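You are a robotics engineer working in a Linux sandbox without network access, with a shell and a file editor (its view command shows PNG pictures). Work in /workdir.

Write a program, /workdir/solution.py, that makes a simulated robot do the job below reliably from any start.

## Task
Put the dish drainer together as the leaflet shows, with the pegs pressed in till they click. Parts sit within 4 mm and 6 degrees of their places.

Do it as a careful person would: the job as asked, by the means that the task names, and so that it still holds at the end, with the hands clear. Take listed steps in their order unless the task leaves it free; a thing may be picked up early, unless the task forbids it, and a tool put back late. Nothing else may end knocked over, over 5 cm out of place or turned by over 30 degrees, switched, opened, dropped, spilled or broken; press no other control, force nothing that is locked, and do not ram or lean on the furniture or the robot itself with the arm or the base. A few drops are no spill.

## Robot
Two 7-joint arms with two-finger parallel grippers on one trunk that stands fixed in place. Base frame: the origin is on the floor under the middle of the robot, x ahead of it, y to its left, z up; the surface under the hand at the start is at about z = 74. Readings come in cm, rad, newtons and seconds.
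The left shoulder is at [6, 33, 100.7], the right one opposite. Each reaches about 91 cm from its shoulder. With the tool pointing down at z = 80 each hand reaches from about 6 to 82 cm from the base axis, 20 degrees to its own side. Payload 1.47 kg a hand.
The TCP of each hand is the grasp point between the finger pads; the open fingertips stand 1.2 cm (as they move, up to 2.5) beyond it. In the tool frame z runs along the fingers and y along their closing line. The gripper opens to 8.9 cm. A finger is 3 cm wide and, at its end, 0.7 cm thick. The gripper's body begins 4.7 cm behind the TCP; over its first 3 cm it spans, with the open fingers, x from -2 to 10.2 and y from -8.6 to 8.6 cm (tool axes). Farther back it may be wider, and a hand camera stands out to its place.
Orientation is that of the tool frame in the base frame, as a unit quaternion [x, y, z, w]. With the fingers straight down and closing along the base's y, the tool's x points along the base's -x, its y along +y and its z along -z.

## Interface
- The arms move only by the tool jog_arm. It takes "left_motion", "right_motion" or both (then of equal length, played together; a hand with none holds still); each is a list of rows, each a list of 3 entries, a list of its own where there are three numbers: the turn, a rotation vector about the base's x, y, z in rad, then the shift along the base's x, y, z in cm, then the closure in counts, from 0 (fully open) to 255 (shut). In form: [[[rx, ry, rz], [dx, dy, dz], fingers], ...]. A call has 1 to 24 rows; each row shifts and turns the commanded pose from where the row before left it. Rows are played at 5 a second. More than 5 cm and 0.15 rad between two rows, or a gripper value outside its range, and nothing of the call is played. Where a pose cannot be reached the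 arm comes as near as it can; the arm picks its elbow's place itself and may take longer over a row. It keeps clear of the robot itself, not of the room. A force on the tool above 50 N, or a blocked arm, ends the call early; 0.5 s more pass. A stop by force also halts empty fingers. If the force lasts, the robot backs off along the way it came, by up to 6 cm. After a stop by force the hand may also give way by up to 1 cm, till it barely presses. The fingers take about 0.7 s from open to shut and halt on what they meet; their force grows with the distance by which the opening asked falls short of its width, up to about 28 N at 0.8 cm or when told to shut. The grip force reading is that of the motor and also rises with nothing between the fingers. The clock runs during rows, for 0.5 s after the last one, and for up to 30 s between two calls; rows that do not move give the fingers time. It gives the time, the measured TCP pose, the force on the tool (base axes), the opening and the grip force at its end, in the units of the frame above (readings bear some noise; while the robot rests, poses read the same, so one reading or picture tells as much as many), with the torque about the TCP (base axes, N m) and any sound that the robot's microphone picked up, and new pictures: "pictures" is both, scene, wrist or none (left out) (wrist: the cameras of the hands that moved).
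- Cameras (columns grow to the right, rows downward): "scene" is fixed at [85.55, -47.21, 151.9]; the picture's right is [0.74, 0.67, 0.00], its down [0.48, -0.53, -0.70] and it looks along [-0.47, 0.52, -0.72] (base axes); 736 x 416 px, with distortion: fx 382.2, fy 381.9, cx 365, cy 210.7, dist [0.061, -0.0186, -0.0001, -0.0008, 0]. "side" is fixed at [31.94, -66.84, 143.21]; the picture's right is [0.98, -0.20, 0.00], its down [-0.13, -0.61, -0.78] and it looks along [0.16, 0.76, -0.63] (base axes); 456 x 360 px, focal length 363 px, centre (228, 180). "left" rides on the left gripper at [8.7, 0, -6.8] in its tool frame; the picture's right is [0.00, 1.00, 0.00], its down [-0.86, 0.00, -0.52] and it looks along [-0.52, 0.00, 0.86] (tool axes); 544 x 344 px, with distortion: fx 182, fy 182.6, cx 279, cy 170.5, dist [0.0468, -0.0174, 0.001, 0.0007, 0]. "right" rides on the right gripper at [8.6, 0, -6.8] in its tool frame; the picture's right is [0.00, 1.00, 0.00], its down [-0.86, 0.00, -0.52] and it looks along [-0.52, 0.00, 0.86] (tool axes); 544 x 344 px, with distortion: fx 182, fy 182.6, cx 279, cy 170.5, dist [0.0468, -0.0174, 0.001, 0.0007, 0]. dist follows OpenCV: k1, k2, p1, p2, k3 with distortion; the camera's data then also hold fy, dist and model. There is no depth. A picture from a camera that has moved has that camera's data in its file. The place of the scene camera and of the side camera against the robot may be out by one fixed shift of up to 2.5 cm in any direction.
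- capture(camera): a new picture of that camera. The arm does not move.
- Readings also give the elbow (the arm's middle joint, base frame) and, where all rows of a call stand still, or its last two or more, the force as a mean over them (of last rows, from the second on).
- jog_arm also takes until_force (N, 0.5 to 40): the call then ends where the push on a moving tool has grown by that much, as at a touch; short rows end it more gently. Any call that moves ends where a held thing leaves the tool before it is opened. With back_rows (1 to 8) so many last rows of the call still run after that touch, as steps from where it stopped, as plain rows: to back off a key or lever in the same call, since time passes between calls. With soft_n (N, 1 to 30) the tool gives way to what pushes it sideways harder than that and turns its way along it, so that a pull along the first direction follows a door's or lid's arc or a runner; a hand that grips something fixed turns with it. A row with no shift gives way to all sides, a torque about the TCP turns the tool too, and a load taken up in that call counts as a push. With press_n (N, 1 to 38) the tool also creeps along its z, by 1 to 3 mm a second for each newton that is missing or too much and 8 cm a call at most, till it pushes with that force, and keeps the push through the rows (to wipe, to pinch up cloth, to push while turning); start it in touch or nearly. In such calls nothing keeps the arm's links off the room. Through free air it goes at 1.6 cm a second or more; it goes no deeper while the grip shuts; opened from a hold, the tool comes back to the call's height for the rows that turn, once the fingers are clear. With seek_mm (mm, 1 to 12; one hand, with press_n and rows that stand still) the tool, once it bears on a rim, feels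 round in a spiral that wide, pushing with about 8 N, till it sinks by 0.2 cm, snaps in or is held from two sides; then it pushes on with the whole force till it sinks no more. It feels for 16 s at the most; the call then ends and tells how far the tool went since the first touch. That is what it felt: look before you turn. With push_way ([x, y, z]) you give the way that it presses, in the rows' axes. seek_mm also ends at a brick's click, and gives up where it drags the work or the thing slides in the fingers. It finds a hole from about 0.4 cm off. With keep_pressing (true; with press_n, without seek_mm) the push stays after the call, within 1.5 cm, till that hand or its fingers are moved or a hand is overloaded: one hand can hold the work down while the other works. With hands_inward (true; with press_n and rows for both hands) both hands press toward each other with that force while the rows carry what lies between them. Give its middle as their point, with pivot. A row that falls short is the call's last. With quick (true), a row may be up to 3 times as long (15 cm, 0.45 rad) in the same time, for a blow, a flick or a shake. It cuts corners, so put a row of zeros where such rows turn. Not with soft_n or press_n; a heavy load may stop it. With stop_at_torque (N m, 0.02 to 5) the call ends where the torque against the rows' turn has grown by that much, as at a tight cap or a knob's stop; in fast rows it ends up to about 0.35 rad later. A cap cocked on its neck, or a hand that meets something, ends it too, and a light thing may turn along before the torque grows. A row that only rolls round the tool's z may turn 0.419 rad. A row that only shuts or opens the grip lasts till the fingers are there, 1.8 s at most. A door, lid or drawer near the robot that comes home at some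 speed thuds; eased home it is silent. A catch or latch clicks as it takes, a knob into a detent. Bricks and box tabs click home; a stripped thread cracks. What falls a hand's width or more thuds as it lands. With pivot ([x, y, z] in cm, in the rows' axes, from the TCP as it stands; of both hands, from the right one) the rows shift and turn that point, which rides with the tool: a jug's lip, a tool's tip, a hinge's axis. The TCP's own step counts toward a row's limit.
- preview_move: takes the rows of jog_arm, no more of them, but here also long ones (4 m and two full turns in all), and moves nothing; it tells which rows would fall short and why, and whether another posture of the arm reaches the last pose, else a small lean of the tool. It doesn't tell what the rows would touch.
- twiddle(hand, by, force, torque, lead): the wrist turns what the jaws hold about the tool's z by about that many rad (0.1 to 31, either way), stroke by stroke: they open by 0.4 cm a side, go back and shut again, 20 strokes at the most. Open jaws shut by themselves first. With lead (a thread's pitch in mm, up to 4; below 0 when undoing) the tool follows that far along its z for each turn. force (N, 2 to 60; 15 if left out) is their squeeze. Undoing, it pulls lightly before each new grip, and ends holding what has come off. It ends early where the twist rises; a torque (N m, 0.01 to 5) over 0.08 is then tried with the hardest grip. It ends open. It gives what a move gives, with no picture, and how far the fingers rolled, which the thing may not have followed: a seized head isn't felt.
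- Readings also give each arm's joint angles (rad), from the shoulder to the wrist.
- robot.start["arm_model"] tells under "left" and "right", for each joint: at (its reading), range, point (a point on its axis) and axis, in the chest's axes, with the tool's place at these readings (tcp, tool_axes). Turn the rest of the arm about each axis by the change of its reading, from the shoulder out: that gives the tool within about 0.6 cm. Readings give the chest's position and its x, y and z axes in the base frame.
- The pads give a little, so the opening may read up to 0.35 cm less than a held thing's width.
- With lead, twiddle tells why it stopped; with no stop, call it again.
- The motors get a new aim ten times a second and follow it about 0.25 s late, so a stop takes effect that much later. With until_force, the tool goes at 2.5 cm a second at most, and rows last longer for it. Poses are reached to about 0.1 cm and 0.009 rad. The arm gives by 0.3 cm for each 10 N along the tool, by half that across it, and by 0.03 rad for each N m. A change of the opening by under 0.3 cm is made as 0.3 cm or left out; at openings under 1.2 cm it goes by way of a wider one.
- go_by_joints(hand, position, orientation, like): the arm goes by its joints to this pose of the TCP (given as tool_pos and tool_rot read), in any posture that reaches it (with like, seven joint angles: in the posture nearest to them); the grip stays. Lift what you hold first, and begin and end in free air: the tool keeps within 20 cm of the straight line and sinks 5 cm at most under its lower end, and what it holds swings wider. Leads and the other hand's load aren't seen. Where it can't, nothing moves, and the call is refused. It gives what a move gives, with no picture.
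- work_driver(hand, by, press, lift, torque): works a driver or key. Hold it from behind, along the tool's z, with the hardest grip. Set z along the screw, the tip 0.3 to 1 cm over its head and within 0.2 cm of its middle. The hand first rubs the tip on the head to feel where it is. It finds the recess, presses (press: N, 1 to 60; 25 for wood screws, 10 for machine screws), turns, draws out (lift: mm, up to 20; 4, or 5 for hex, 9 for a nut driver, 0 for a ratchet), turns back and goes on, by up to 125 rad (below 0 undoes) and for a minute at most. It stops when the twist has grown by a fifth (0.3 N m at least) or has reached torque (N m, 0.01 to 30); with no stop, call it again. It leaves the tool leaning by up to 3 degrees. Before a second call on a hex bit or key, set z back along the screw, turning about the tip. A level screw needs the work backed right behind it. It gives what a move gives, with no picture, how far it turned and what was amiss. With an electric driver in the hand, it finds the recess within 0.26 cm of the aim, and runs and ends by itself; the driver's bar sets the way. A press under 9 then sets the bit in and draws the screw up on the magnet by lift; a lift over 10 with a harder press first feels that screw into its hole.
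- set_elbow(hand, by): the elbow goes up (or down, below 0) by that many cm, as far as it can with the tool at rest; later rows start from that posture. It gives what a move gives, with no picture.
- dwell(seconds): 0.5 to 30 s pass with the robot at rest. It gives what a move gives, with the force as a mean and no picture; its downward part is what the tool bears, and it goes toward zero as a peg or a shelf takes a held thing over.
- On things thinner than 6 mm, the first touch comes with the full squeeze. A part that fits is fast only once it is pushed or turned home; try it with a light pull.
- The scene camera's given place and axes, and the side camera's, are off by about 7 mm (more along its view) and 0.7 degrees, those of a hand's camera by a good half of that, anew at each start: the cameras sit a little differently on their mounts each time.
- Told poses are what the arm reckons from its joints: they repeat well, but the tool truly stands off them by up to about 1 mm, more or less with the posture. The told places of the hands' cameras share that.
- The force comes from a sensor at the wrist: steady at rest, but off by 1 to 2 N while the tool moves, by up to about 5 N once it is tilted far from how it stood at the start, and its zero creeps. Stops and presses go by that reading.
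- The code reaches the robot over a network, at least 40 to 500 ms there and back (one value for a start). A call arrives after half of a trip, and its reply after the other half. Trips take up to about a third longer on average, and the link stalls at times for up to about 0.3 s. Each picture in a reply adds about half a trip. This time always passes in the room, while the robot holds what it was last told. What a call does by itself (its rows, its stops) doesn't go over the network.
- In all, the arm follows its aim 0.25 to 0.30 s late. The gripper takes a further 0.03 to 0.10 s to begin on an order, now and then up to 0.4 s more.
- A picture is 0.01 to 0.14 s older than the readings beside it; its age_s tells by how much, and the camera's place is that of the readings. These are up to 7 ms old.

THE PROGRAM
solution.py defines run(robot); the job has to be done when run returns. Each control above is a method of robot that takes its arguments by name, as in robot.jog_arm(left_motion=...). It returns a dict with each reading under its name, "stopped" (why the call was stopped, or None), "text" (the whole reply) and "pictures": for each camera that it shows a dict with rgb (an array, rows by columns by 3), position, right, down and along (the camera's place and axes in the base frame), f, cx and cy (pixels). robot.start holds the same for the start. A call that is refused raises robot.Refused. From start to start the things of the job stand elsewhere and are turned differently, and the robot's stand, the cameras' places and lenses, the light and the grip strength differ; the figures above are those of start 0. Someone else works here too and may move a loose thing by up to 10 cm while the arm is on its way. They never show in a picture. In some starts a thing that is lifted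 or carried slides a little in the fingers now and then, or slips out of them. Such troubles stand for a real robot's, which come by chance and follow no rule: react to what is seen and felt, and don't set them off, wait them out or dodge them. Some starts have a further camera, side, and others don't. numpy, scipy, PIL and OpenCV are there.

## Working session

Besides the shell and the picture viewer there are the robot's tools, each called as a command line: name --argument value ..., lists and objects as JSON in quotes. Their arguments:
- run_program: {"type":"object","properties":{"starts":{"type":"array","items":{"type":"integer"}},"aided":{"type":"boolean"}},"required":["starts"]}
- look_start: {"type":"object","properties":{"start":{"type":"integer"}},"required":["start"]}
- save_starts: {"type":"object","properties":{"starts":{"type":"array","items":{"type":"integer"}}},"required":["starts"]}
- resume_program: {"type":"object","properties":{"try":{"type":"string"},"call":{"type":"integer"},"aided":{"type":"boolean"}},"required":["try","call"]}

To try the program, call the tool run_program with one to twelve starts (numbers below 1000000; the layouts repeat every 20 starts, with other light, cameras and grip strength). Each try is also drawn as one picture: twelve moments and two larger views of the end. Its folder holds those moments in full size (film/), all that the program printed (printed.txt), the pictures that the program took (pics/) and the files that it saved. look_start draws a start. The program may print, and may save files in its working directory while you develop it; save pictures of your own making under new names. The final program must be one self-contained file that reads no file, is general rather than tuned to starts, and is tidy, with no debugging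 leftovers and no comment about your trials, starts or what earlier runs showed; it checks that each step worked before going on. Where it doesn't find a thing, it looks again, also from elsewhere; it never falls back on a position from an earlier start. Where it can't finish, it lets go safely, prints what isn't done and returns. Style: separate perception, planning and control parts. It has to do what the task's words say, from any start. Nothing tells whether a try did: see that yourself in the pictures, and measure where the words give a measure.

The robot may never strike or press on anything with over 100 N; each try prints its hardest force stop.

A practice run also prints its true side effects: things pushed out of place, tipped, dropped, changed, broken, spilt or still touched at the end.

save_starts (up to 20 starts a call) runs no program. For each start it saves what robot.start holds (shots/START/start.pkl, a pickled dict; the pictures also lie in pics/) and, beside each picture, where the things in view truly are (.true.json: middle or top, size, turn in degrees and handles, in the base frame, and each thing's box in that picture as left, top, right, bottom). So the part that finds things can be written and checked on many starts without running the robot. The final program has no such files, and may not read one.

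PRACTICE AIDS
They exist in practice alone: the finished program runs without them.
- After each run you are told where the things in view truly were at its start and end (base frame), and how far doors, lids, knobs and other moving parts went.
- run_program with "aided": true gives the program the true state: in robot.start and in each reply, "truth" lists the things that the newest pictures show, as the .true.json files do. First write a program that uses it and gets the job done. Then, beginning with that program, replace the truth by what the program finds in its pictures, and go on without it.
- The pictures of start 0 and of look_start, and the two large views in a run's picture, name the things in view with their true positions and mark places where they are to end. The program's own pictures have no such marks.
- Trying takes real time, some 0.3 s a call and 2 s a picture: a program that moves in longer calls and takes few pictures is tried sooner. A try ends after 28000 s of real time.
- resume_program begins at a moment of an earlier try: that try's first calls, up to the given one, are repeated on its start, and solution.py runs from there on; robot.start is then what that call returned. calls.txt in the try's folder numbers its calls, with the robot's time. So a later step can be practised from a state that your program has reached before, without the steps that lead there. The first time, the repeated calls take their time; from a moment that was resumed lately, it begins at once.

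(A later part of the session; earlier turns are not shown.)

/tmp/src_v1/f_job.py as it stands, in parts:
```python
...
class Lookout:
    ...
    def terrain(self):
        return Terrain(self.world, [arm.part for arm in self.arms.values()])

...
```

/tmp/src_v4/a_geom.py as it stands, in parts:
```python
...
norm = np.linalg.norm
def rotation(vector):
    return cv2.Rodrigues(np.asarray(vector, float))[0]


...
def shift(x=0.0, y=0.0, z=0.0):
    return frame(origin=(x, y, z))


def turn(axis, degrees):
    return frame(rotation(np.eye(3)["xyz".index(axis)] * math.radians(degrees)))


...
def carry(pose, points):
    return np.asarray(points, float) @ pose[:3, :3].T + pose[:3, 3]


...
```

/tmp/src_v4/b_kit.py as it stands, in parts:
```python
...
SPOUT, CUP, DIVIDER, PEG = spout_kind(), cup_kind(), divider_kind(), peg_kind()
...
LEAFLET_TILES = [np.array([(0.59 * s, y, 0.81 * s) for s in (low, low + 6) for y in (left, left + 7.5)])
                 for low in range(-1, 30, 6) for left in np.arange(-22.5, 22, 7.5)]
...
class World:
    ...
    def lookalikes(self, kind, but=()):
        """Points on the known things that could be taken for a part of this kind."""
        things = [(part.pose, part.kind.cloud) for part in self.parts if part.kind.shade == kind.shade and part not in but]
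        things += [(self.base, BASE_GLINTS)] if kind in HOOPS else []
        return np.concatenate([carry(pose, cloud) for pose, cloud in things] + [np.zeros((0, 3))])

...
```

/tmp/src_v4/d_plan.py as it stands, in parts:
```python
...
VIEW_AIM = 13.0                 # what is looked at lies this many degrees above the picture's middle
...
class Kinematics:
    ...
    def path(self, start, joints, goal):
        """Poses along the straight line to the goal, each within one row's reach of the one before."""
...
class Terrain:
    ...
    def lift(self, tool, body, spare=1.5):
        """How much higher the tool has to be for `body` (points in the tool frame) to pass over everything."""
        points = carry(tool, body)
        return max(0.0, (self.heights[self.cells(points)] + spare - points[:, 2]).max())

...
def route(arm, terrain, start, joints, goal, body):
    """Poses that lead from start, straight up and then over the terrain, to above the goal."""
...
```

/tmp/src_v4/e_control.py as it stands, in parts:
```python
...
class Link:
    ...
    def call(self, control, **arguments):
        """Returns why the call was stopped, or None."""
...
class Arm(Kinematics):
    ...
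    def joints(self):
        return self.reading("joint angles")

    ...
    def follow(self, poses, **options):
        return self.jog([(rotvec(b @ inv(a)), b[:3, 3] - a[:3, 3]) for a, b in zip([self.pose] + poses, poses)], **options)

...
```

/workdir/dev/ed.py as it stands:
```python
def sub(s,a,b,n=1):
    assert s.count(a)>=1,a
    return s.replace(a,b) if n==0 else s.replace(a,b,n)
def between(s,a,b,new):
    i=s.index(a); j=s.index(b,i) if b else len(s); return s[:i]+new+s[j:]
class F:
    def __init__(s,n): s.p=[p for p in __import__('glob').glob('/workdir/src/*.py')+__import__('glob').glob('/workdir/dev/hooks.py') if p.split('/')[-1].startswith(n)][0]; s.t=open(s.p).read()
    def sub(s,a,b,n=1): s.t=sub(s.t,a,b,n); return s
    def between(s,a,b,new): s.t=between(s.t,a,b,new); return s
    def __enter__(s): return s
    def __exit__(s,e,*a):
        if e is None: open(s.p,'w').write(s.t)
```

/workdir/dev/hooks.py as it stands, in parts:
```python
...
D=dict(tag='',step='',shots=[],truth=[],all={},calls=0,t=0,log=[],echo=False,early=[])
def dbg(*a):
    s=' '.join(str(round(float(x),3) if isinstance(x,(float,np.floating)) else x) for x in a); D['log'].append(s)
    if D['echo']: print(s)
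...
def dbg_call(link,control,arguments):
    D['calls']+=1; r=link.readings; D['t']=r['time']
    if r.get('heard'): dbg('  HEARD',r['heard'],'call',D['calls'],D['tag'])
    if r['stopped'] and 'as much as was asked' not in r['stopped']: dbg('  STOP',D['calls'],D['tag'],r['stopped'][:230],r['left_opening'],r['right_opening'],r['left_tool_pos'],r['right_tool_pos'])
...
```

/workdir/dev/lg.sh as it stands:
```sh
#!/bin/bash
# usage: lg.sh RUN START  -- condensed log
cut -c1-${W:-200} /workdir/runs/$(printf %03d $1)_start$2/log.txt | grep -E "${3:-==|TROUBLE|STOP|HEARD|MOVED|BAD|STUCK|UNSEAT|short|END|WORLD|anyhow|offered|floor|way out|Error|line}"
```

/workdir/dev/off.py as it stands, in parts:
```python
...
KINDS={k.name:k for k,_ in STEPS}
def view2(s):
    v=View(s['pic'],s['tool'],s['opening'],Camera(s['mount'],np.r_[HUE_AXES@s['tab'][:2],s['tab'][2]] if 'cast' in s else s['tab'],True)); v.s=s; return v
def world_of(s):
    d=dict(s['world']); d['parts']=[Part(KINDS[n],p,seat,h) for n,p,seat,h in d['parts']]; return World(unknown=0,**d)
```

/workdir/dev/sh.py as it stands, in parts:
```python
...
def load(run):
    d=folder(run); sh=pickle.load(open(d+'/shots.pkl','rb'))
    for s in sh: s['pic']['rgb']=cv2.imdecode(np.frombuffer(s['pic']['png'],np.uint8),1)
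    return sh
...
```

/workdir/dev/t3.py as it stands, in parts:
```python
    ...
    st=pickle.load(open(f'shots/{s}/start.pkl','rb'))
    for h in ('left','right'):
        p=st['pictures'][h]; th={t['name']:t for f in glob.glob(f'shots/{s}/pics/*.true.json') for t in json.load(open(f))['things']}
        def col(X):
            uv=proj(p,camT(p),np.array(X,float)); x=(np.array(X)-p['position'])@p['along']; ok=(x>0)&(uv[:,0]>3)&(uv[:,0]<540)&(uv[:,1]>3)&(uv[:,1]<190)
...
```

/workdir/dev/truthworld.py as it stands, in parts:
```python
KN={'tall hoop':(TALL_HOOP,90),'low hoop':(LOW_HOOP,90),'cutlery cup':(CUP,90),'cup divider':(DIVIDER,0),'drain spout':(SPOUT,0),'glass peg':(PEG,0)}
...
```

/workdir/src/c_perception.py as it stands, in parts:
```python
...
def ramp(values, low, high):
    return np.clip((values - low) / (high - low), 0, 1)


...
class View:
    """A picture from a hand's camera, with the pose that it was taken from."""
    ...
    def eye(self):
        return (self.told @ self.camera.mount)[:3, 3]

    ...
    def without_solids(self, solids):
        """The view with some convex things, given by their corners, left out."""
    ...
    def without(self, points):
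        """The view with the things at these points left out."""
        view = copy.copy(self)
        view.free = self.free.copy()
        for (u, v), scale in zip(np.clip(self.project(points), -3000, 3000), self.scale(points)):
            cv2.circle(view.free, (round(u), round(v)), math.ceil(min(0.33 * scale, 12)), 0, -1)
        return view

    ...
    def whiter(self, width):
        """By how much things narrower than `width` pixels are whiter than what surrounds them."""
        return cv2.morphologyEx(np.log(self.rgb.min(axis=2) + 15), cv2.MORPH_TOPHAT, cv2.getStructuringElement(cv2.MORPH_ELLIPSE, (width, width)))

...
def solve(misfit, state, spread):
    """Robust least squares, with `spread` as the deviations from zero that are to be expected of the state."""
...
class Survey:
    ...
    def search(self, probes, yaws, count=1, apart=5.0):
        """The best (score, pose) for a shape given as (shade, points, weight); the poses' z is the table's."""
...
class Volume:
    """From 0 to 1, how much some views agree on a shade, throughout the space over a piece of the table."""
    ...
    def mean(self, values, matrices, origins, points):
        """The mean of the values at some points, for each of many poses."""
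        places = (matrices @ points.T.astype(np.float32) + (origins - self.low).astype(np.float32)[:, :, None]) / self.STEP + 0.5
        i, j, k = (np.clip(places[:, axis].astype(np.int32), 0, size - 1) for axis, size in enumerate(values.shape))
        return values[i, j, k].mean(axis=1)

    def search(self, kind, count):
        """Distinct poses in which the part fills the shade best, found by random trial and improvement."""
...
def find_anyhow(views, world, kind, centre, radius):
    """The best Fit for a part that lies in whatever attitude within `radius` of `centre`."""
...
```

```bash
cd /workdir/dev; export OMP_NUM_THREADS=1; cat > mksearch.py <<'E'
from off import *
import os
P='/workdir/dev/search.pkl'
out,done=pickle.load(open(P,'rb')) if os.path.exists(P) else ([],set())
for d in sorted(glob.glob('/workdir/runs/*/shots.pkl')):
    name=d.split('/')[-2]
    if name in done or int(name[:3])<11: continue
    done.add(name); sh=pickle.load(open(d,'rb')); groups=[]
    for s in sh:
        if re.search('(search|close)$',s['tag']) and s.get('world'):
            if groups and groups[-1][-1]['tag']==s['tag'] and s['call']-groups[-1][-1]['call']<9 and len(groups[-1])<6 and groups[-1][-1]['hand']==s['hand']: groups[-1].append(s)
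            else: groups.append([s])
    seen={}
    for g in groups:
        if len(g)<4 or 'tab' not in g[0]: continue
        w=world_of(g[0]); tr={}
        for s in g:
            for t in s['truth']:
                if t['name'] in KN: tr.setdefault((t['name'],tuple(np.round(t['centre']))),[]).append(t)
        A=sum(np.eye(3)-np.outer(s['tool'][:3,2],s['tool'][:3,2]) for s in g)
        for (n,c),ts in tr.items():
            k=KN[n][0]; c=np.array(ts[0]['centre'])
            if any(p.kind is k and norm(p.centre-c)<1.5 for p in w.parts): continue
            vs=[np.array(s['pic']['position']) for s in g]
            if len(ts)<3 or norm(np.mean(vs,0)[:2]-c[:2])>17: continue
            key=(n,tuple(np.round(c/2)),g[0]['tag'][-5:])
            seen[key]=seen.get(key,0)+1
            if seen[key]<=2: out.append((name,g,ts[0]))
pickle.dump((out,done),open(P,'wb'))
for i,(name,g,t) in enumerate(out): print(i,name[1:3]+'.'+name[9:],g[0]['tag'],len(g),t['name'],t['centre'],t.get('tilt'),end=' | ')
E
python3 mksearch.py
```

```text
0 13.6 5low_Rsearch 6 low hoop [47.0, 13.2, 74.8] 94 | 1 13.6 5low_Rclose 6 low hoop [47.0, 13.2, 74.8] 94 | 2 13.6 5low_Rsearch 6 low hoop [47.0, 13.2, 74.8] 94 | 3 13.6 5low_Rclose 6 low hoop [47.0, 13.2, 74.8] 94 | 4 13.6 5low_RRsearch 6 low hoop [52.2, 28.6, 75.2] 90 | 5 13.6 5low_RRclose 6 low hoop [52.2, 28.6, 75.2] 90 | 6 14.6 3tal_Rsearch 6 tall hoop [61.9, 19.3, 79.8] 3 | 7 14.6 3tal_Rclose 6 tall hoop [61.9, 19.3, 79.8] 3 | 8 14.6 4tal_Rsearch 6 tall hoop [62.8, 33.8, 79.8] 3 | 9 14.6 4tal_Rclose 6 tall hoop [62.8, 33.8, 79.8] 3 | 10 14.6 4tal_Rsearch 6 tall hoop [62.8, 33.8, 79.8] 3 | 11 14.6 4tal_Rclose 6 tall hoop [62.8, 33.8, 79.8] 3 | 12 14.6 6low_Rsearch 6 low hoop [62.7, 26.4, 78.1] 3 | 13 14.6 6low_Rclose 6 low hoop [62.7,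 26.4, 78.1] 3 | 14 14.6 6low_Rsearch 6 low hoop [62.7, 26.4, 78.1] 3 | 15 14.6 6low_Rclose 6 low hoop [62.7, 26.4, 78.1] 3 | 16 14.6 7cup_Rsearch 6 cutlery cup [47.9, -32.3, 79.6] 0 | 17 14.6 7cup_Rclose 6 cutlery cup [47.9, -32.3, 79.6] 0 | 18 15.0 0spo_Rsearch 6 drain spout [46.8, -11.8, 75.7] 11 | 19 15.0 0spo_Rclose 6 drain spout [46.8, -11.8, 75.7] 11 | 20 15.0 1tal_Rsearch 6 tall hoop [42.2, 42.3, 77.6] 90 | 21 15.0 1tal_Rclose 6 tall hoop [42.2, 42.3, 77.6] 90 | 22 15.0 2tal_Rsearch 6 tall hoop [43.2, 47.4, 76.6] 100 | 23 15.0 2tal_Rclose 6 tall hoop [43.2, 47.4, 76.6] 100 | 24 15.0 5low_Rsearch 6 low hoop [41.8, 33.7, 74.9] 86 | 25 15.0 5low_Rclose 6 low hoop [41.8, 33.7, 74.9] 86 | 26 15.0 7cup_Rsearch 6 cutlery cup [33.2, -11.1, 79.3] 8 | 27 15.0 7cup_Rclose 6 cutlery cup [33.2, -11.1, 79.3] 8 | 28 15.0 8div_Rsearch 6 cup divider [40.5, -30.9, 80.5] 0 | 29 15.0 9peg_Rsearch 6 glass peg [55.3, -16.7, 76.3] 99 | 30 15.0 9peg_Rclose 6 glass peg [55.3, -16.7, 76.3] 99 | 31 15.0 9peg_Rsearch 6 glass peg [55.3, -16.6, 76.3] 99 | 32 15.0 9peg_Rclose 6 glass peg [55.3, -16.6, 76.3] 99 | 33 15.0 10peg_Rsearch 6 glass peg [43.9, 4.7, 75.7] 92 | 34 15.0 10peg_Rclose 6 glass peg [43.9, 4.7, 75.7] 92 | 35 15.0 10peg_Rsearch 6 glass peg [43.9, 4.7, 75.7] 92 | 36 15.0 10peg_Rclose 6 glass peg [43.9, 4.7, 75.7] 92 | 37 15.1 0spo_Rsearch 6 drain spout [59.5, -30.0, 76.0] 0 | 38 15.1 0spo_Rclose 6 cutlery cup [44.9, -23.6, 79.4] 17 | 39 15.1 0spo_Rclose 6 drain spout [59.5, -30.0, 76.0] 0 | 40 15.1 0spo_Rclose 6 drain spout [59.5, -30.0, 76.0] 0 | 41 15.1 1tal_Rsearch 6 tall hoop [56.7, 28.5, 77.4] 119 | 42 15.1 1tal_Rclose 6 tall hoop [56.7, 28.5, 77.4] 119 | 43 15.1 2tal_Rsearch 6 tall hoop [55.5, 27.7, 76.4] 90 | 44 15.1 2tal_Rclose 6 tall hoop [55.5, 27.7, 76.4] 90 | 45 15.1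 5low_Rsearch 6 low hoop [69.9, 36.4, 77.0] 129 | 46 15.1 5low_Rclose 6 low hoop [69.9, 36.4, 77.0] 129 | 47 15.1 7cup_Rsearch 6 cutlery cup [57.5, -5.1, 79.7] 97 | 48 15.1 7cup_Rsearch 6 cutlery cup [57.5, -5.1, 79.7] 97 | 49 15.1 7cup_Rclose 6 cutlery cup [57.5, -5.1, 79.7] 97 | 50 15.1 7cup_Rclose 6 cutlery cup [57.5, -5.1, 79.7] 97 | 51 15.1 7cup_Rsearch 6 cutlery cup [57.6, -5.0, 79.7] 98 | 52 15.1 7cup_Rclose 6 cutlery cup [57.6, -5.0, 79.7] 98 | 53 15.1 7cup_Rsearch 6 cutlery cup [57.6, -5.0, 79.7] 98 | 54 15.1 7cup_Rclose 6 cutlery cup [57.6, -5.0, 79.7] 98 | 55 17.29 3tal_Rsearch 6 tall hoop [49.0, 24.0, 79.8] 4 | 56 17.29 8div_Rsearch 6 cup divider [35.7, -43.7, 75.0] 90 | 57 17.29 8div_Rclose 6 cup divider [35.7, -43.7, 75.0] 90 | 58 22.125 8div_Rsearch 6 cup divider [31.4, -41.4, 80.5] 3 | 59 22.125 8div_Rclose 6 cup divider [31.4, -41.4, 80.5] 3 | 60 22.125 8div_RRsearch 6 cup divider [31.4, -41.4, 80.5] 3 | 61 22.125 8div_RRclose 6 cup divider [31.4, -41.4, 80.5] 3 | 62 22.128 1tal_Rsearch 6 tall hoop [49.6, 18.7, 76.1] 79 | 63 22.128 1tal_Rclose 6 tall hoop [49.6, 18.7, 76.1] 79 | 64 22.128 8div_Rsearch 6 cup divider [41.7, -28.5, 80.5] 2 | 65 22.23 6low_Rsearch 6 low hoop [49.7, -4.7, 76.1] 72 | 66 22.23 6low_Rclose 6 low hoop [49.7, -4.7, 76.1] 72 | 67 22.23 6low_Rsearch 6 low hoop [50.2, -3.5, 75.2] 90 | 68 22.23 6low_Rclose 6 low hoop [50.2, -3.5, 75.2] 90 | 69 22.41 6low_close 6 cutlery cup [44.8, -23.6, 79.3] 16 | 70 22.81 0spo_Rsearch 6 drain spout [60.4, -34.2, 76.0] 0 | 71 22.81 0spo_Rclose 6 cutlery cup [44.9, -23.6, 79.4] 17 | 72 22.81 0spo_Rclose 6 drain spout [60.4, -34.2, 76.0] 0 | 73 22.81 1tal_Rsearch 6 tall hoop [56.8, 27.4, 79.8] 4 | 74 22.89 4tal_Rsearch 6 tall hoop [41.6, -10.3, 76.3] 90 | 75 22.89 4tal_Rclose 6 tall hoop [41.6, -10.3,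 76.3] 90 | 76 22.89 4tal_Rsearch 6 tall hoop [41.6, -10.3, 76.3] 90 | 77 22.89 4tal_Rclose 6 tall hoop [41.6, -10.3, 76.3] 90 | 
```

```bash
cd /workdir/dev; export OMP_NUM_THREADS=1; cat > s1.py <<'E'
from off import *
import off
from multiprocessing import Pool
D['echo']=False
C,_=pickle.load(open('search.pkl','rb'))
def spot_of(g):
    A=np.zeros((3,3)); b=np.zeros(3)
    for s in g:
        d=rotation(np.array(s['pic']['right'])*math.radians(VIEW_AIM))@np.array(s['pic']['along']); M=np.eye(3)-np.outer(d,d); A+=M; b+=M@np.array(s['pic']['position'])
    return np.linalg.solve(A,b)
def case(i):
    name,g,t=C[i]; return world_of(g[0]),[view2(s) for s in g],KN[t['name']][0],np.array(t['centre']),spot_of(g),g[0]['tag'].endswith('close')
def one(i):
    w,vs,k,c,spot,close=case(i); t0=time.time()
    if close and norm((spot-c)[:2])>7: spot=c+(2,2,0)
    f=find_anyhow(vs,w,k,spot,10 if close else 22); e=norm(carry(f.pose,k.middle)-c)
    return i,close,e,f.share,f.matched,time.time()-t0
if __name__=='__main__':
    idx=[i for i in range(len(C)) if re.search(sys.argv[1],C[i][2]['name']) and i not in (38,69,71)]
    R=Pool(2).map(one,idx,1)
    for cl in (False,True):
        print('close' if cl else 'search',' '.join(f"{i}:{s:.2f}"+(f'(X{e:.0f})' if e>0.7 else '') for i,c,e,s,m,t in R if c==cl))
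    print('time',np.mean([r[-1] for r in R]))
E
time python3 s1.py 'hoop|divider'
```

```text
multiprocessing.pool.RemoteTraceback: 
"""
Traceback (most recent call last):
  File "/workdir/dev/s1.py", line 14, in one
    w,vs,k,c,spot,close=case(i); t0=time.time()
                        ~~~~^^^
  File "/workdir/dev/s1.py", line 12, in case
    name,g,t=C[i]; return world_of(g[0]),[view2(s) for s in g],KN[t['name']][0],np.array(t['centre']),spot_of(g),g[0]['tag'].endswith('close')
                                          ~~~~~^^^
  File "/workdir/dev/off.py", line 33, in view2
    v=View(s['pic'],s['tool'],s['opening'],Camera(s['mount'],np.r_[HUE_AXES@s['tab'][:2],s['tab'][2]] if 'cast' in s else s['tab'],True)); v.s=s; return v
  File "<string>", line 437, in __init__
KeyError: 'rgb'
"""

The above exception was the direct cause of the following exception:

Traceback (most recent call last):
  File "/workdir/dev/s1.py", line 20, in <module>
    R=Pool(2).map(one,idx,1)
KeyError: 'rgb'

real	0m0.595s
user	0m0.441s
sys	0m0.139s
```

```bash
cd /workdir/dev; export OMP_NUM_THREADS=1; python3 - <<'E'
s=open('off.py').read()
s=s.replace("def view2(s):\n","def view2(s):\n    if 'rgb' not in s['pic']: s['pic']['rgb']=cv2.imdecode(np.frombuffer(s['pic']['png'],np.uint8),1)\n")
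open('off.py','w').write(s)
E
time python3 s1.py 'hoop|divider'
```

```text
search 0:0.97 2:0.96 4:0.96 6:0.47(X6) 8:0.54(X2) 10:0.93 12:0.58(X4) 14:0.40(X34) 20:0.94 22:0.94 24:0.97 28:0.69(X23) 41:0.94 43:0.95 45:0.76(X1) 55:0.51(X2) 56:0.99 58:0.77 60:0.72 62:0.82 64:0.63(X27) 65:1.00 67:0.94 73:0.39(X16) 74:0.42(X22) 76:0.85
close 1:0.96 3:0.97 5:0.97 7:0.83 9:0.58(X4) 11:0.39(X4) 13:0.50(X2) 15:0.83 21:0.94 23:0.95 25:0.99 42:0.90 44:0.93 46:0.96 57:0.98 59:0.68 61:0.37(X9) 63:0.79 66:0.95 68:0.90 75:0.74 77:0.79
time 1.8121378322442372
real	0m46.292s
user	1m25.363s
sys	0m4.275s
```

```bash
cd /workdir/dev; export OMP_NUM_THREADS=1; cat > s2.py <<'E'
from s1 import *
import s1
old=View.likeness
def mk(fn):
    def lk(self,name):
        if name!='chrome': return old(self,name)
        warmer=self.hue[...,1]-self.camera.table[1]; w=self.whiter(7)
        return (fn(w,self)*ramp(warmer,0.34,0.2)).astype(np.float32)
    return lk
V={'old':lambda w,v:ramp(w,0.08,0.3),'low':lambda w,v:ramp(w,0.04,0.16),'ad':lambda w,v:ramp(w-2*np.median(w),0,0.12),'ad2':lambda w,v:ramp(w-2.5*np.median(w),0,0.08),'ad3':lambda w,v:ramp(w-2*np.median(w),0,0.2)**0.6}
def margin(a):
    i,name,blur=a; View.likeness=mk(V[name])
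    nm,g,t=C[i]
    if blur:
        g=[dict(s,pic=dict(s['pic'],rgb=cv2.GaussianBlur(cv2.imdecode(np.frombuffer(s['pic']['png'],np.uint8),1),(0,0),blur))) for s in g]
    w,vs,k,c,spot=world_of(g[0]),[view2(s) for s in g],KN[t['name']][0],np.array(t['centre']),spot_of(g)
    vs=[v.without(w.lookalikes(k)).without_solids(carry(w.leaflet,LEAFLET_TILES)) for v in vs]
    P=Volume(vs,w,'chrome',spot,22).search(k,6); e=[norm(carry(p,k.middle)-c) for p in P]
    return next((j for j,x in enumerate(e) if x<1.0),9)
if __name__=='__main__':
    idx=[i for i in range(len(C)) if 'hoop' in C[i][2]['name'] and C[i][1][0]['tag'].endswith('search')]; print(idx)
    for name in sys.argv[1:]:
        for blur in (0,1.0): print(name,blur,''.join(map(str,Pool(2).map(margin,[(i,name,blur) for i in idx],1))))
E
time python3 s2.py old low ad ad2 ad3
```

```text
[0, 2, 4, 6, 8, 10, 12, 14, 20, 22, 24, 41, 43, 45, 55, 62, 65, 67, 73, 74, 76]
old 0 000990990000099000994
old 1.0 000999990000039909999
low 0 000999990000093000900
low 1.0 000999990000039000999
ad 0 000999090000009000900
ad 1.0 000999990000099000920
ad2 0 000431990000009000900
ad2 1.0 000019090000035000910
ad3 0 000090990000002000900
ad3 1.0 000999190000019000900
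real	2m48.031s
user	4m57.696s
sys	0m22.200s
```

```bash
cd /workdir; export OMP_NUM_THREADS=1; PYTHONPATH=dev python3 - <<'E'
from ed import F
with F('c_') as f:
    f.sub('"chrome": lambda: ramp(self.whiter(7), 0.08, 0.3) * ramp(warmer, 0.34, 0.2),','"chrome": lambda: ramp(over_grain(self.whiter(7)), 0, 0.2) ** 0.6 * ramp(warmer, 0.34, 0.2),')
    f.sub('''@dataclass
class Camera:''','''def over_grain(values):
    return values - 2 * np.median(values)


@dataclass
class Camera:''')
    f.between("        guesses = [(kind, board @ holder @ turn(axis","        evidence =",'''        guesses = [(kind, board @ holder @ change, 0.1 * (k > 0)) for kind in kinds for k, change in enumerate(stances(kind))]
''')
    f.sub('''def parts_in_holders(''','''def stances(kind):
    """The ways in which a part may stand in its holder, the usual one first."""
    leans = [turn("x", angle) for angle in (0, 4, -4)]
    if kind is PEG:
        return leans + [turn("y", 4), turn("y", -4)]
    return [shift(x) @ lean for x in ((0, 0.7, -0.7, 1.4, -1.4) if kind is DIVIDER else (0,)) for lean in leans]


def parts_in_holders(''')
E
sed -n 164,176p runs/022_start125/calls.txt; sed -n '/^def viewpoints/,/^class Planner/p' src/d_plan.py; cat > solution.py <<'E'
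def run(robot):
    s=robot.start
    print(s['right_joint angles'],s['right_elbow'],s['right_tool_pos'],s['right_tool_rot'],s['left_tool_pos'],s['left_elbow'])
E
```

```text
164 313.4 s jog_arm
165 316.6 s jog_arm
166 316.8 s capture
167 318.0 s set_elbow
168 320.2 s jog_arm
169 324.6 s jog_arm
170 326.7 s set_elbow
171 332.3 s jog_arm
172 337.1 s jog_arm
173 339.8 s jog_arm
174 340.0 s capture
175 340.4 s capture
176 342.1 s jog_arm
def viewpoints(arm, terrain, body, targets, distance, count, slants, sides=range(-135, 136, 15)):
    """Up to `count` viewpoints on well spread sides; they take turns at the targets and the slants."""
    sides = [side for side in sides if viewpoint(arm, terrain, body, targets[0], distance, side, slants[0]) is not None]
    picks = sorted(set(np.rint(np.linspace(0, len(sides) - 1, count)).astype(int))) if sides else []
    poses = [viewpoint(arm, terrain, body, targets[n % len(targets)], distance, sides[k], slants[n % len(slants)])
             for n, k in enumerate(picks)]
    return [pose for pose in poses if pose is not None]


def view_of_base(arm, terrain, body, base, tool):
    """A pose, turned like `tool` and as near the base's best view as the arm gets, from which to measure the base."""
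    sight = (tool @ turn("y", VIEW_AIM - CAMERA_LEAN))[:3, 2]
    best = carry(base, (0, 0, BASE_RIM)) - 23 * sight - carry(tool, CAMERA_IN_TOOL)
    for share in (0.7, 0.4, 0):
        pose = terrain.hover(shift(*(share * best[:2]), max(best[2], 3)) @ tool, body)
        if arm.strain(pose) < math.inf:
            return pose
    return terrain.hover(tool, body)


def showing_height(kind):
    """How high over its seat a part is held to be measured; a low hoop has to show above the tall ones."""
    return 8.0 if kind is LOW_HOOP else kind.entry + 1.5


def taking_views(taker, giver, terrain, pose, hold):
    """Poses from which the taker looks at the part at `pose` in the giver's hand; the last is where it sets out to take it."""
    busy = np.r_[giver.figure(giver.joints, giver.opening), carry(pose, giver.load.cloud)]
    tool = pose @ hold.tool_in_part
    swung = [tool @ turn(axis, angle) @ shift(z=-HAND_OVER_WAY) for axis, angle in (("x", 28), ("y", 20), ("x", -28), ("y", -20))]
    usable = [view for view in swung if taker.strain(view) < 2 and terrain.lift(view, taker.body) == 0
              and room_on_way(busy, view, FULL_OPENING, UP, 0) >= 2]
    return usable[:3] + [tool @ shift(z=-HAND_OVER_WAY)]


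def watching(watcher, terrain, worker, point):
    """A pose from which the watcher sees what the worker holds at `point` along the closing line, clear of the worker; or None."""
    busy, body = worker.figure(worker.joints, worker.opening), watcher.body
    closing, options = worker.pose[:3, 1], []
    for azimuth, off, distance in itertools.product(range(0, 360, 20), (55, 40, -40, -55), (27, 33)):
        tool = looking_at(point, distance, azimuth, off)
        squareness = abs(unit(carry(tool, CAMERA_IN_TOOL) - point) @ closing)
        if squareness > 0.35 and terrain.lift(tool, body) == 0:
            options.append((watcher.strain(tool) + 3 * (1 - squareness) + distance / 15, tool))
    for cost, tool in sorted(options, key=lambda option: option[0]):
        if cost == math.inf:
            break
        way = [watcher.solve(pose) for pose in watcher.path(watcher.pose, watcher.joints, tool)[::-2]]
        if all(joints is None or distances(watcher.figure(joints, watcher.opening), busy).min() > 6 for joints in way):
            return tool
    return None


def gripped(hold, seen):
    """The hold as it is once the pads have centred the part, seen at `seen` in the tool frame, and turned it square to themselves."""
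    planned = inv(hold.tool_in_part)
    matrix = rotation((0, rotvec(seen @ inv(planned))[1], 0)) @ planned[:3, :3]
    return replace(hold, tool_in_part=inv(frame(matrix, carry(seen, hold.point) * (1, 0, 1) - matrix @ hold.point)))
```

resume_program --try "runs/022_start125" --call 171 --aided true

```text
start 125: the program ran to its end; ended at 332 s after 0 calls; force stops 0; side effects: drainer hoop3 is still touched; picture: runs/023_start125/film.png
truly, at the start (base frame, cm): drainer base middle [38.5, 0.8, 75.6], turned -91.0 degrees; tall hoop middle [51.5, 40.2, 79.8], turned -85.0 degrees; tall hoop middle [52.7, 25.3, 79.8], turned -85.0 degrees; tall hoop middle [37.0, 31.5, 79.8], turned -85.0 degrees; tall hoop middle [37.6, 24.1, 79.8], turned -85.0 degrees; low hoop middle [52.1, 32.8, 78.1], turned -85.0 degrees; low hoop middle [36.3, 39.0, 78.1], turned -85.0 degrees; cutlery cup middle [52.0, -51.2, 79.5], turned -58.0 degrees; cup divider middle [30.0, -45.4, 80.5], turned -86.0 degrees; drain spout middle [29.6, -34.0, 76.0], turned 11.0 degrees; glass peg middle [49.9, -30.3, 80.8], turned 94.0 degrees; glass peg middle [50.4, -36.8, 80.8], turned 94.0 degrees; glass peg middle [50.9, -43.3, 80.8], turned 94.0 degrees; leaflet middle [67.7, -9.0, 87.3], turned -92.0 degrees; hoop board middle [44.5, 32.1, 75.6], turned -85.0 degrees; cutlery cup board middle [39.6, -39.1, 75.7], turned -86.0 degrees
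truly, at the end (base frame, cm): drainer base middle [38.5, 0.8, 75.6], turned -91.0 degrees; tall hoop middle [51.5, 40.2, 79.8], turned -85.0 degrees; tall hoop middle [52.7, 25.3, 79.8], turned -85.0 degrees; tall hoop middle [37.0, 31.5, 79.8], turned -85.0 degrees; tall hoop middle [41.9, 14.3, 83.3], turned -91.0 degrees; low hoop middle [52.1, 32.8, 78.1], turned -85.0 degrees; low hoop middle [36.3, 39.0, 78.1], turned -85.0 degrees; cutlery cup middle [52.0, -51.2, 79.5], turned -58.0 degrees; cup divider middle [30.0, -45.4, 80.5], turned -86.0 degrees; drain spout middle [32.7, -17.0, 75.9], turned -91.0 degrees; glass peg middle [49.9, -30.3, 80.8], turned 94.0 degrees; glass peg middle [50.4, -36.8, 80.8], turned 94.0 degrees; glass peg middle [50.9, -43.3, 80.8], turned 94.0 degrees; hoop board middle [44.5, 32.1, 75.6], turned -85.0 degrees; cutlery cup board middle [39.6, -39.1, 75.7], turned -86.0 degrees; leaflet middle [67.7, -9.0, 87.3], turned -92.0 degrees
[-1.531, 1.548, 1.599, 2.131, -0.15, 1.524, -0.478] [12.4, -62.02, 101.49] [38.83, -24.37, 97.84] [0.665, 0.385, -0.017, -0.64] [41.92, 14.04, 88.41] [10.08, 27.42, 129.6]
```

resume_program --try "runs/022_start125" --call 173 --aided true

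```text
start 125: the program ran to its end; ended at 340 s after 0 calls; force stops 0; side effects: drainer hoop3 is still touched; picture: runs/024_start125/film.png
truly, at the start (base frame, cm): drainer base middle [38.5, 0.8, 75.6], turned -91.0 degrees; tall hoop middle [51.5, 40.2, 79.8], turned -85.0 degrees; tall hoop middle [52.7, 25.3, 79.8], turned -85.0 degrees; tall hoop middle [37.0, 31.5, 79.8], turned -85.0 degrees; tall hoop middle [37.6, 24.1, 79.8], turned -85.0 degrees; low hoop middle [52.1, 32.8, 78.1], turned -85.0 degrees; low hoop middle [36.3, 39.0, 78.1], turned -85.0 degrees; cutlery cup middle [52.0, -51.2, 79.5], turned -58.0 degrees; cup divider middle [30.0, -45.4, 80.5], turned -86.0 degrees; drain spout middle [29.6, -34.0, 76.0], turned 11.0 degrees; glass peg middle [49.9, -30.3, 80.8], turned 94.0 degrees; glass peg middle [50.4, -36.8, 80.8], turned 94.0 degrees; glass peg middle [50.9, -43.3, 80.8], turned 94.0 degrees; leaflet middle [67.7, -9.0, 87.3], turned -92.0 degrees; hoop board middle [44.5, 32.1, 75.6], turned -85.0 degrees; cutlery cup board middle [39.6, -39.1, 75.7], turned -86.0 degrees
truly, at the end (base frame, cm): drainer base middle [38.5, 0.8, 75.6], turned -91.0 degrees; tall hoop middle [51.5, 40.2, 79.8], turned -85.0 degrees; tall hoop middle [52.7, 25.3, 79.8], turned -85.0 degrees; tall hoop middle [37.0, 31.5, 79.8], turned -85.0 degrees; tall hoop middle [41.9, 14.3, 83.3], turned -91.0 degrees; low hoop middle [52.1, 32.8, 78.1], turned -85.0 degrees; low hoop middle [36.3, 39.0, 78.1], turned -85.0 degrees; cutlery cup middle [52.7, -50.9, 79.3], turned -64.0 degrees; cup divider middle [31.4, -41.4, 80.5], turned -87.0 degrees; drain spout middle [32.7, -17.0, 75.9], turned -91.0 degrees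; glass peg middle [51.9, -28.1, 80.8], turned 93.0 degrees; glass peg middle [52.2, -34.6, 80.8], turned 93.0 degrees; glass peg middle [52.5, -41.1, 80.8], turned 93.0 degrees; leaflet middle [67.7, -9.0, 87.3], turned -92.0 degrees; hoop board middle [44.5, 32.1, 75.6], turned -85.0 degrees; cutlery cup board middle [41.3, -36.6, 75.7], turned -87.0 degrees
[-0.777, 1.759, 1.562, 1.724, -0.518, 1.169, -1.417] [30.2, -49.42, 95.19] [51.0, -1.49, 88.35] [0.402, 0.695, 0.298, -0.516] [41.92, 14.04, 88.41] [10.08, 27.42, 129.6]
```

```bash
cd /workdir; ls runs | tail -3; ls runs/*_start125/film | tail -3; python3 - <<'E'
import pickle,numpy as np
s=pickle.load(open('shots/125/start.pkl','rb')); m=s['arm_model']['right']
for k in ('at','range','point','axis'): print(k,np.round(m[k],2).tolist())
E
```

```text
022_start89
023_start125
024_start125
09_340s.png
10_340s.png
11_340s.png
at [-0.87, 0.85, 1.55, 1.57, -0.85, 1.55, -2.46]
range [[-3.05, 3.05], [-2.02, 2.06], [-3.05, 3.05], [-0.05, 3.16], [-3.05, 3.05], [-1.66, 3.11], [-3.05, 3.05]]
point [[6.0, -33.0, 0.0], [6.0, -33.0, 0.0], [20.22, -49.87, 19.28], [24.29, -46.56, 19.18], [54.64, -29.49, 23.7], [54.64, -29.49, 23.7], [60.55, -24.72, 13.99]]
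axis [[0.0, 0.0, 1.0], [0.76, 0.64, 0.0], [0.49, -0.58, 0.66], [-0.4, 0.52, 0.75], [0.78, 0.63, -0.02], [-0.63, 0.78, -0.0], [0.0, -0.0, -1.0]]
```

```bash
cd /workdir; export OMP_NUM_THREADS=1; PYTHONPATH=dev python3 - <<'E'
from ed import F
with F('e_') as f:
    f.sub("ROWS_PER_CALL = 24\n","ROWS_PER_CALL = 24\nROWS_PER_LEG = 12           # of a way through the air; the elbow is checked after each leg\n")
    f.sub('''    def travel(self, goal, terrain):''','''    def raise_elbow(self, terrain):
        """The arm lets its elbow sink sideways as the tool tilts; this brings it up again, away from the things on the table."""
        if abs(self.joints[2]) > 0.5 and terrain.lift(self.pose, self.body) == 0:
            self.link.call("set_elbow", hand=self.hand, by=30)

    def travel(self, goal, terrain):''')
    f.sub('''            if abs(self.joints[2]) > 0.5 and terrain.lift(self.pose, body) == 0:
                self.link.call("set_elbow", hand=self.hand, by=30)
            self.follow(route(self, terrain, self.pose, self.joints, goal, body))
''','''            self.raise_elbow(terrain)
            poses = route(self, terrain, self.pose, self.joints, goal, body)
            for first in range(0, len(poses), ROWS_PER_LEG):
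                if self.follow(poses[first:first + ROWS_PER_LEG]):
                    break
                self.raise_elbow(terrain)
''')
E
python3 - <<'E'
s=open('dev/hooks.py').read()
s=s.replace("    if r.get('heard'):","    for h in ('left','right'):\n        if r[h+'_elbow'][2]<112 and (h+'_motion' in arguments or arguments.get('hand')==h): dbg('  ELBOW',D['calls'],D['tag'],control,h,r[h+'_elbow'],r[h+'_joint angles'])\n    if r.get('heard'):",1)
open('dev/hooks.py','w').write(s)
E
cd dev; for s in 104 41 128 81 23; do echo "#### $s"; W=210 ./lg.sh 22 $s 'TROUBLE|STOP|MOVED|BAD|STUCK|short|straighten|offered|hand over|way out' | grep -v "_out call" | cut -c1-180 | head -24; done
```

```text
#### 104
  MOVED drain spout [ 41.5 -36.7  76. ] [ 43.1 -29.4  76. ] 8.0 0 0spo_at call 107
 part at 321 515 [-0.  0. -0.] T d=[0.76 7.39 0.01] yaw=13.8 tilt=0/0.0 BAD
TROUBLE 0spo_at the fingers missed the spout call 110
   spout [ 43.16 -29.35  74.54] T d=[-0.02  0.06  0.36] yaw=-0.8 tilt=0/4.3 BAD
 held hover 0.56 prior T d=[0.17 0.03 0.35] yaw=-0.0 tilt=4/0.3 BAD 21/26 -> T d=[ 0.14 -0.    0.35] yaw=-0.0 tilt=4/0.9 BAD
 held near 0.56 prior T d=[0.18 0.03 0.41] yaw=0.7 tilt=3/0.2 BAD | 20/26 [0.04 0.07 0.  ] [ 1.1 -0.3] | 28/35 [0.05 0.07 0.  ] [ 1.2 -0.4] | 30/32 [-0.02  0.22 -0.28] [ 2.  -4.5] 
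  STOP 473 near stopped in row 2 (right hand): it sank and bears again, or is held from two sides; the commanded pose is now the measured one 1.8 5.6 [50.62, 8.97, 101.5] [53.37, -
#### 41
   spout [ 60.22 -44.47  74.66] T d=[-0.25 -0.13  0.25] yaw=0.1 tilt=0/9.3 BAD
== hand over to left cost 4.6 fitting False w 5.4 at [0.  0.  0.3] leans 85 85 call 99
 offered 3 46 46 1 0.153 T d=[ 0.09  0.02 -0.08] yaw=-1.7 tilt=96/94.8
 offered 4 110 120 1 0.209 T d=[ 0.04  0.18 -0.14] yaw=0.2 tilt=96/95.6
 offered 5 211 241 1 0.075 T d=[ 0.04  0.21 -0.11] yaw=2.3 tilt=96/96.0
== hand over to right cost 2.1 fitting True w 3.4 at [0.56 0.   1.3 ] leans 85 85 call 120
  MOVED drain spout [46.  -0.3 94.6] [46.2 -0.3 96.4] 135.0 95 0spo_give call 125
 offered 3 13 14 1 0.148 T d=[-0.1   0.05 -0.08] yaw=-4.0 tilt=95/94.4
TROUBLE 0spo_give the spout can't be made out in the left hand call 130
== hand over to right cost 2.3 fitting True w 3.4 at [0.56 0.   1.3 ] leans 86 86 call 130
 offered 4 28 28 1 0.15 T d=[-0.01  0.05 -0.15] yaw=2.1 tilt=95/94.6
 offered 5 49 51 1 0.06 T d=[ 0.03  0.07 -0.15] yaw=1.2 tilt=95/94.8
 offered 6 81 97 1 0.046 T d=[ 0.04  0.05 -0.14] yaw=-0.1 tilt=95/95.1
== hand over to left cost 4.6 fitting False w 5.4 at [0.  0.  0.3] leans 85 85 call 156
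  MOVED drain spout [46.  -0.3 96.7] [46.1 -0.1 94.7] 89.0 96 0spo_Rgive call 161
 offered 3 49 49 1 0.037 T d=[ 0.04  0.11 -0.17] yaw=-0.1 tilt=96/95.1
 offered 4 97 108 1 0.099 T d=[ 0.01  0.17 -0.21] yaw=2.4 tilt=96/95.2
 offered 5 187 209 1 0.132 T d=[-0.01  0.2  -0.14] yaw=2.8 tilt=96/95.9
== hand over to right cost 2.3 fitting True w 3.4 at [0.56 0.   1.3 ] leans 86 86 call 177
  MOVED drain spout [46.1 -0.1 94.6] [46.  -0.3 96.7] 10.0 93 0spo_Rgive call 184
 offered 4 23 26 1 0.094 T d=[ 0.05  0.1  -0.11] yaw=-0.6 tilt=93/94.2
 offered 5 47 50 1 0.056 T d=[ 0.08  0.1  -0.12] yaw=-1.2 tilt=93/94.1
 offered 6 84 101 1 0.095 T d=[ 0.09  0.1  -0.15] yaw=-2.2 tilt=93/94.1
== hand over to left cost 4.6 fitting False w 5.4 at [0.  0.  0.3] leans 85 85 call 202
#### 128
  STOP 192 hover stopped in row 10 (left hand): the held thing left the tool; the commanded pose is now the measured one 0.0 4.6 [50.58, 12.79, 97.85] [23.99, -52.12, 107.96]
TROUBLE 1tal_hover the tall hoop slipped out of the fingers call 192
== hand over to right cost 0.2 fitting True w 0.6 at [0.  0.  9.5] leans 50 50 call 244
 offered 4 107 116 1 0.441 T d=[-0.14  0.07  0.11] yaw=-4.5 tilt=30/30.2
 offered 5 136 146 1 0.088 T d=[-0.15  0.06  0.17] yaw=-4.2 tilt=30/29.9
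 offered 6 158 170 1 0.043 T d=[-0.15  0.07  0.15] yaw=-4.1 tilt=30/30.1
  STOP 479 near stopped in row 2 (right hand): it sank and bears again, or is held from two sides; the commanded pose is now the measured one 1.79 5.62 [52.63, 17.24, 101.4] [55.3,
  STOP 501 lift stopped in row 5 (right hand): the held thing left the tool; the commanded pose is now the measured one 1.79 0.0 [24.05, 52.01, 107.97] [41.48, -29.1, 89.88]
TROUBLE 8div_lift the divider slipped out of the fingers call 501
#### 81
  STOP 101 hover stopped in row 10 (right hand): the held thing left the tool; the commanded pose is now the measured one 8.88 0.41 [23.94, 51.91, 107.95] [60.51, -30.24, 90.91]
TROUBLE 0spo_hover the spout slipped out of the fingers call 101
  STOP 189 lift stopped in row 5 (left hand): the held thing left the tool; the commanded pose is now the measured one 0.0 4.61 [56.85, 26.75, 88.46] [24.12, -52.04, 107.96]
TROUBLE 1tal_lift the tall hoop slipped out of the fingers call 189
== straighten -0.1
 held near 5.59 prior T d=[ 0.01 -0.03 -0.66] yaw=0.6 tilt=1/0.3 BAD | 39/63 [ 0.19  0.05 -0.13] [ 0.1 -1.2] | 73/117 [ 0.18  0.05 -0.15] [ 0.1 -1.1] | 100/117 [ 0.09  0.04 -0.54] 
  STOP 442 near stopped in row 2 (right hand): it sank and bears again, or is held from two sides; the commanded pose is now the measured one 1.8 5.59 [64.12, 16.8, 101.4] [72.19, 
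#### 23
   peg [ 61.62 -46.99  75.1 ] T d=[ 0.19 -0.5  -0.02] yaw=0.0 tilt=0/4.0 BAD
 held near 3.38 prior T d=[-0.28 -0.28  0.11] yaw=-0.3 tilt=2/0.2 BAD | 70/78 [-0.11 -0.12 -0.03] [-0.   0.2] | 80/90 [-0.12 -0.13 -0.03] [-0.   0.2] | 79/90 [-0.13 -0.12 -0.02] [-
 held near 0.58 prior T d=[-0.21 -0.26  0.15] yaw=-0.5 tilt=3/0.2 BAD | 30/40 [ 0.01 -0.06  0.01] [-0.6 -0.2] | 45/65 [-0.   -0.07  0.01] [-0.7 -0.1] | 56/66 [-0.05 -0.02  0.21] [-
== straighten 0.1
  STOP 312 hover stopped in row 11 (left hand): the held thing left the tool; the commanded pose is now the measured one 0.0 4.61 [46.99, -3.57, 94.39] [23.99, -51.89, 108.02]
TROUBLE 6low_hover the low hoop slipped out of the fingers call 312
 way out [1.1  1.1  1.25]
  STOP 364 lift stopped in row 5 (right hand): the held thing left the tool; the commanded pose is now the measured one 0.0 0.0 [23.94, 51.92, 108.01] [46.79, -2.28, 82.13]
TROUBLE 6low_lift the low hoop slipped out of the fingers call 364
== hand over to left cost 0.0 fitting True w 0.6 at [0.  0.  6.1] leans 55 55 call 416
 offered 4 52 66 21 1.117 T d=[ 0.07 -0.13 -0.98] yaw=-1.9 tilt=35/34.1 BAD
 offered 5 69 88 21 0.353 T d=[ 0.06  0.01 -0.82] yaw=-2.7 tilt=35/34.6 BAD
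 offered 6 81 107 21 0.729 T d=[ 0.05 -0.21 -0.19] yaw=0.5 tilt=35/34.3
```

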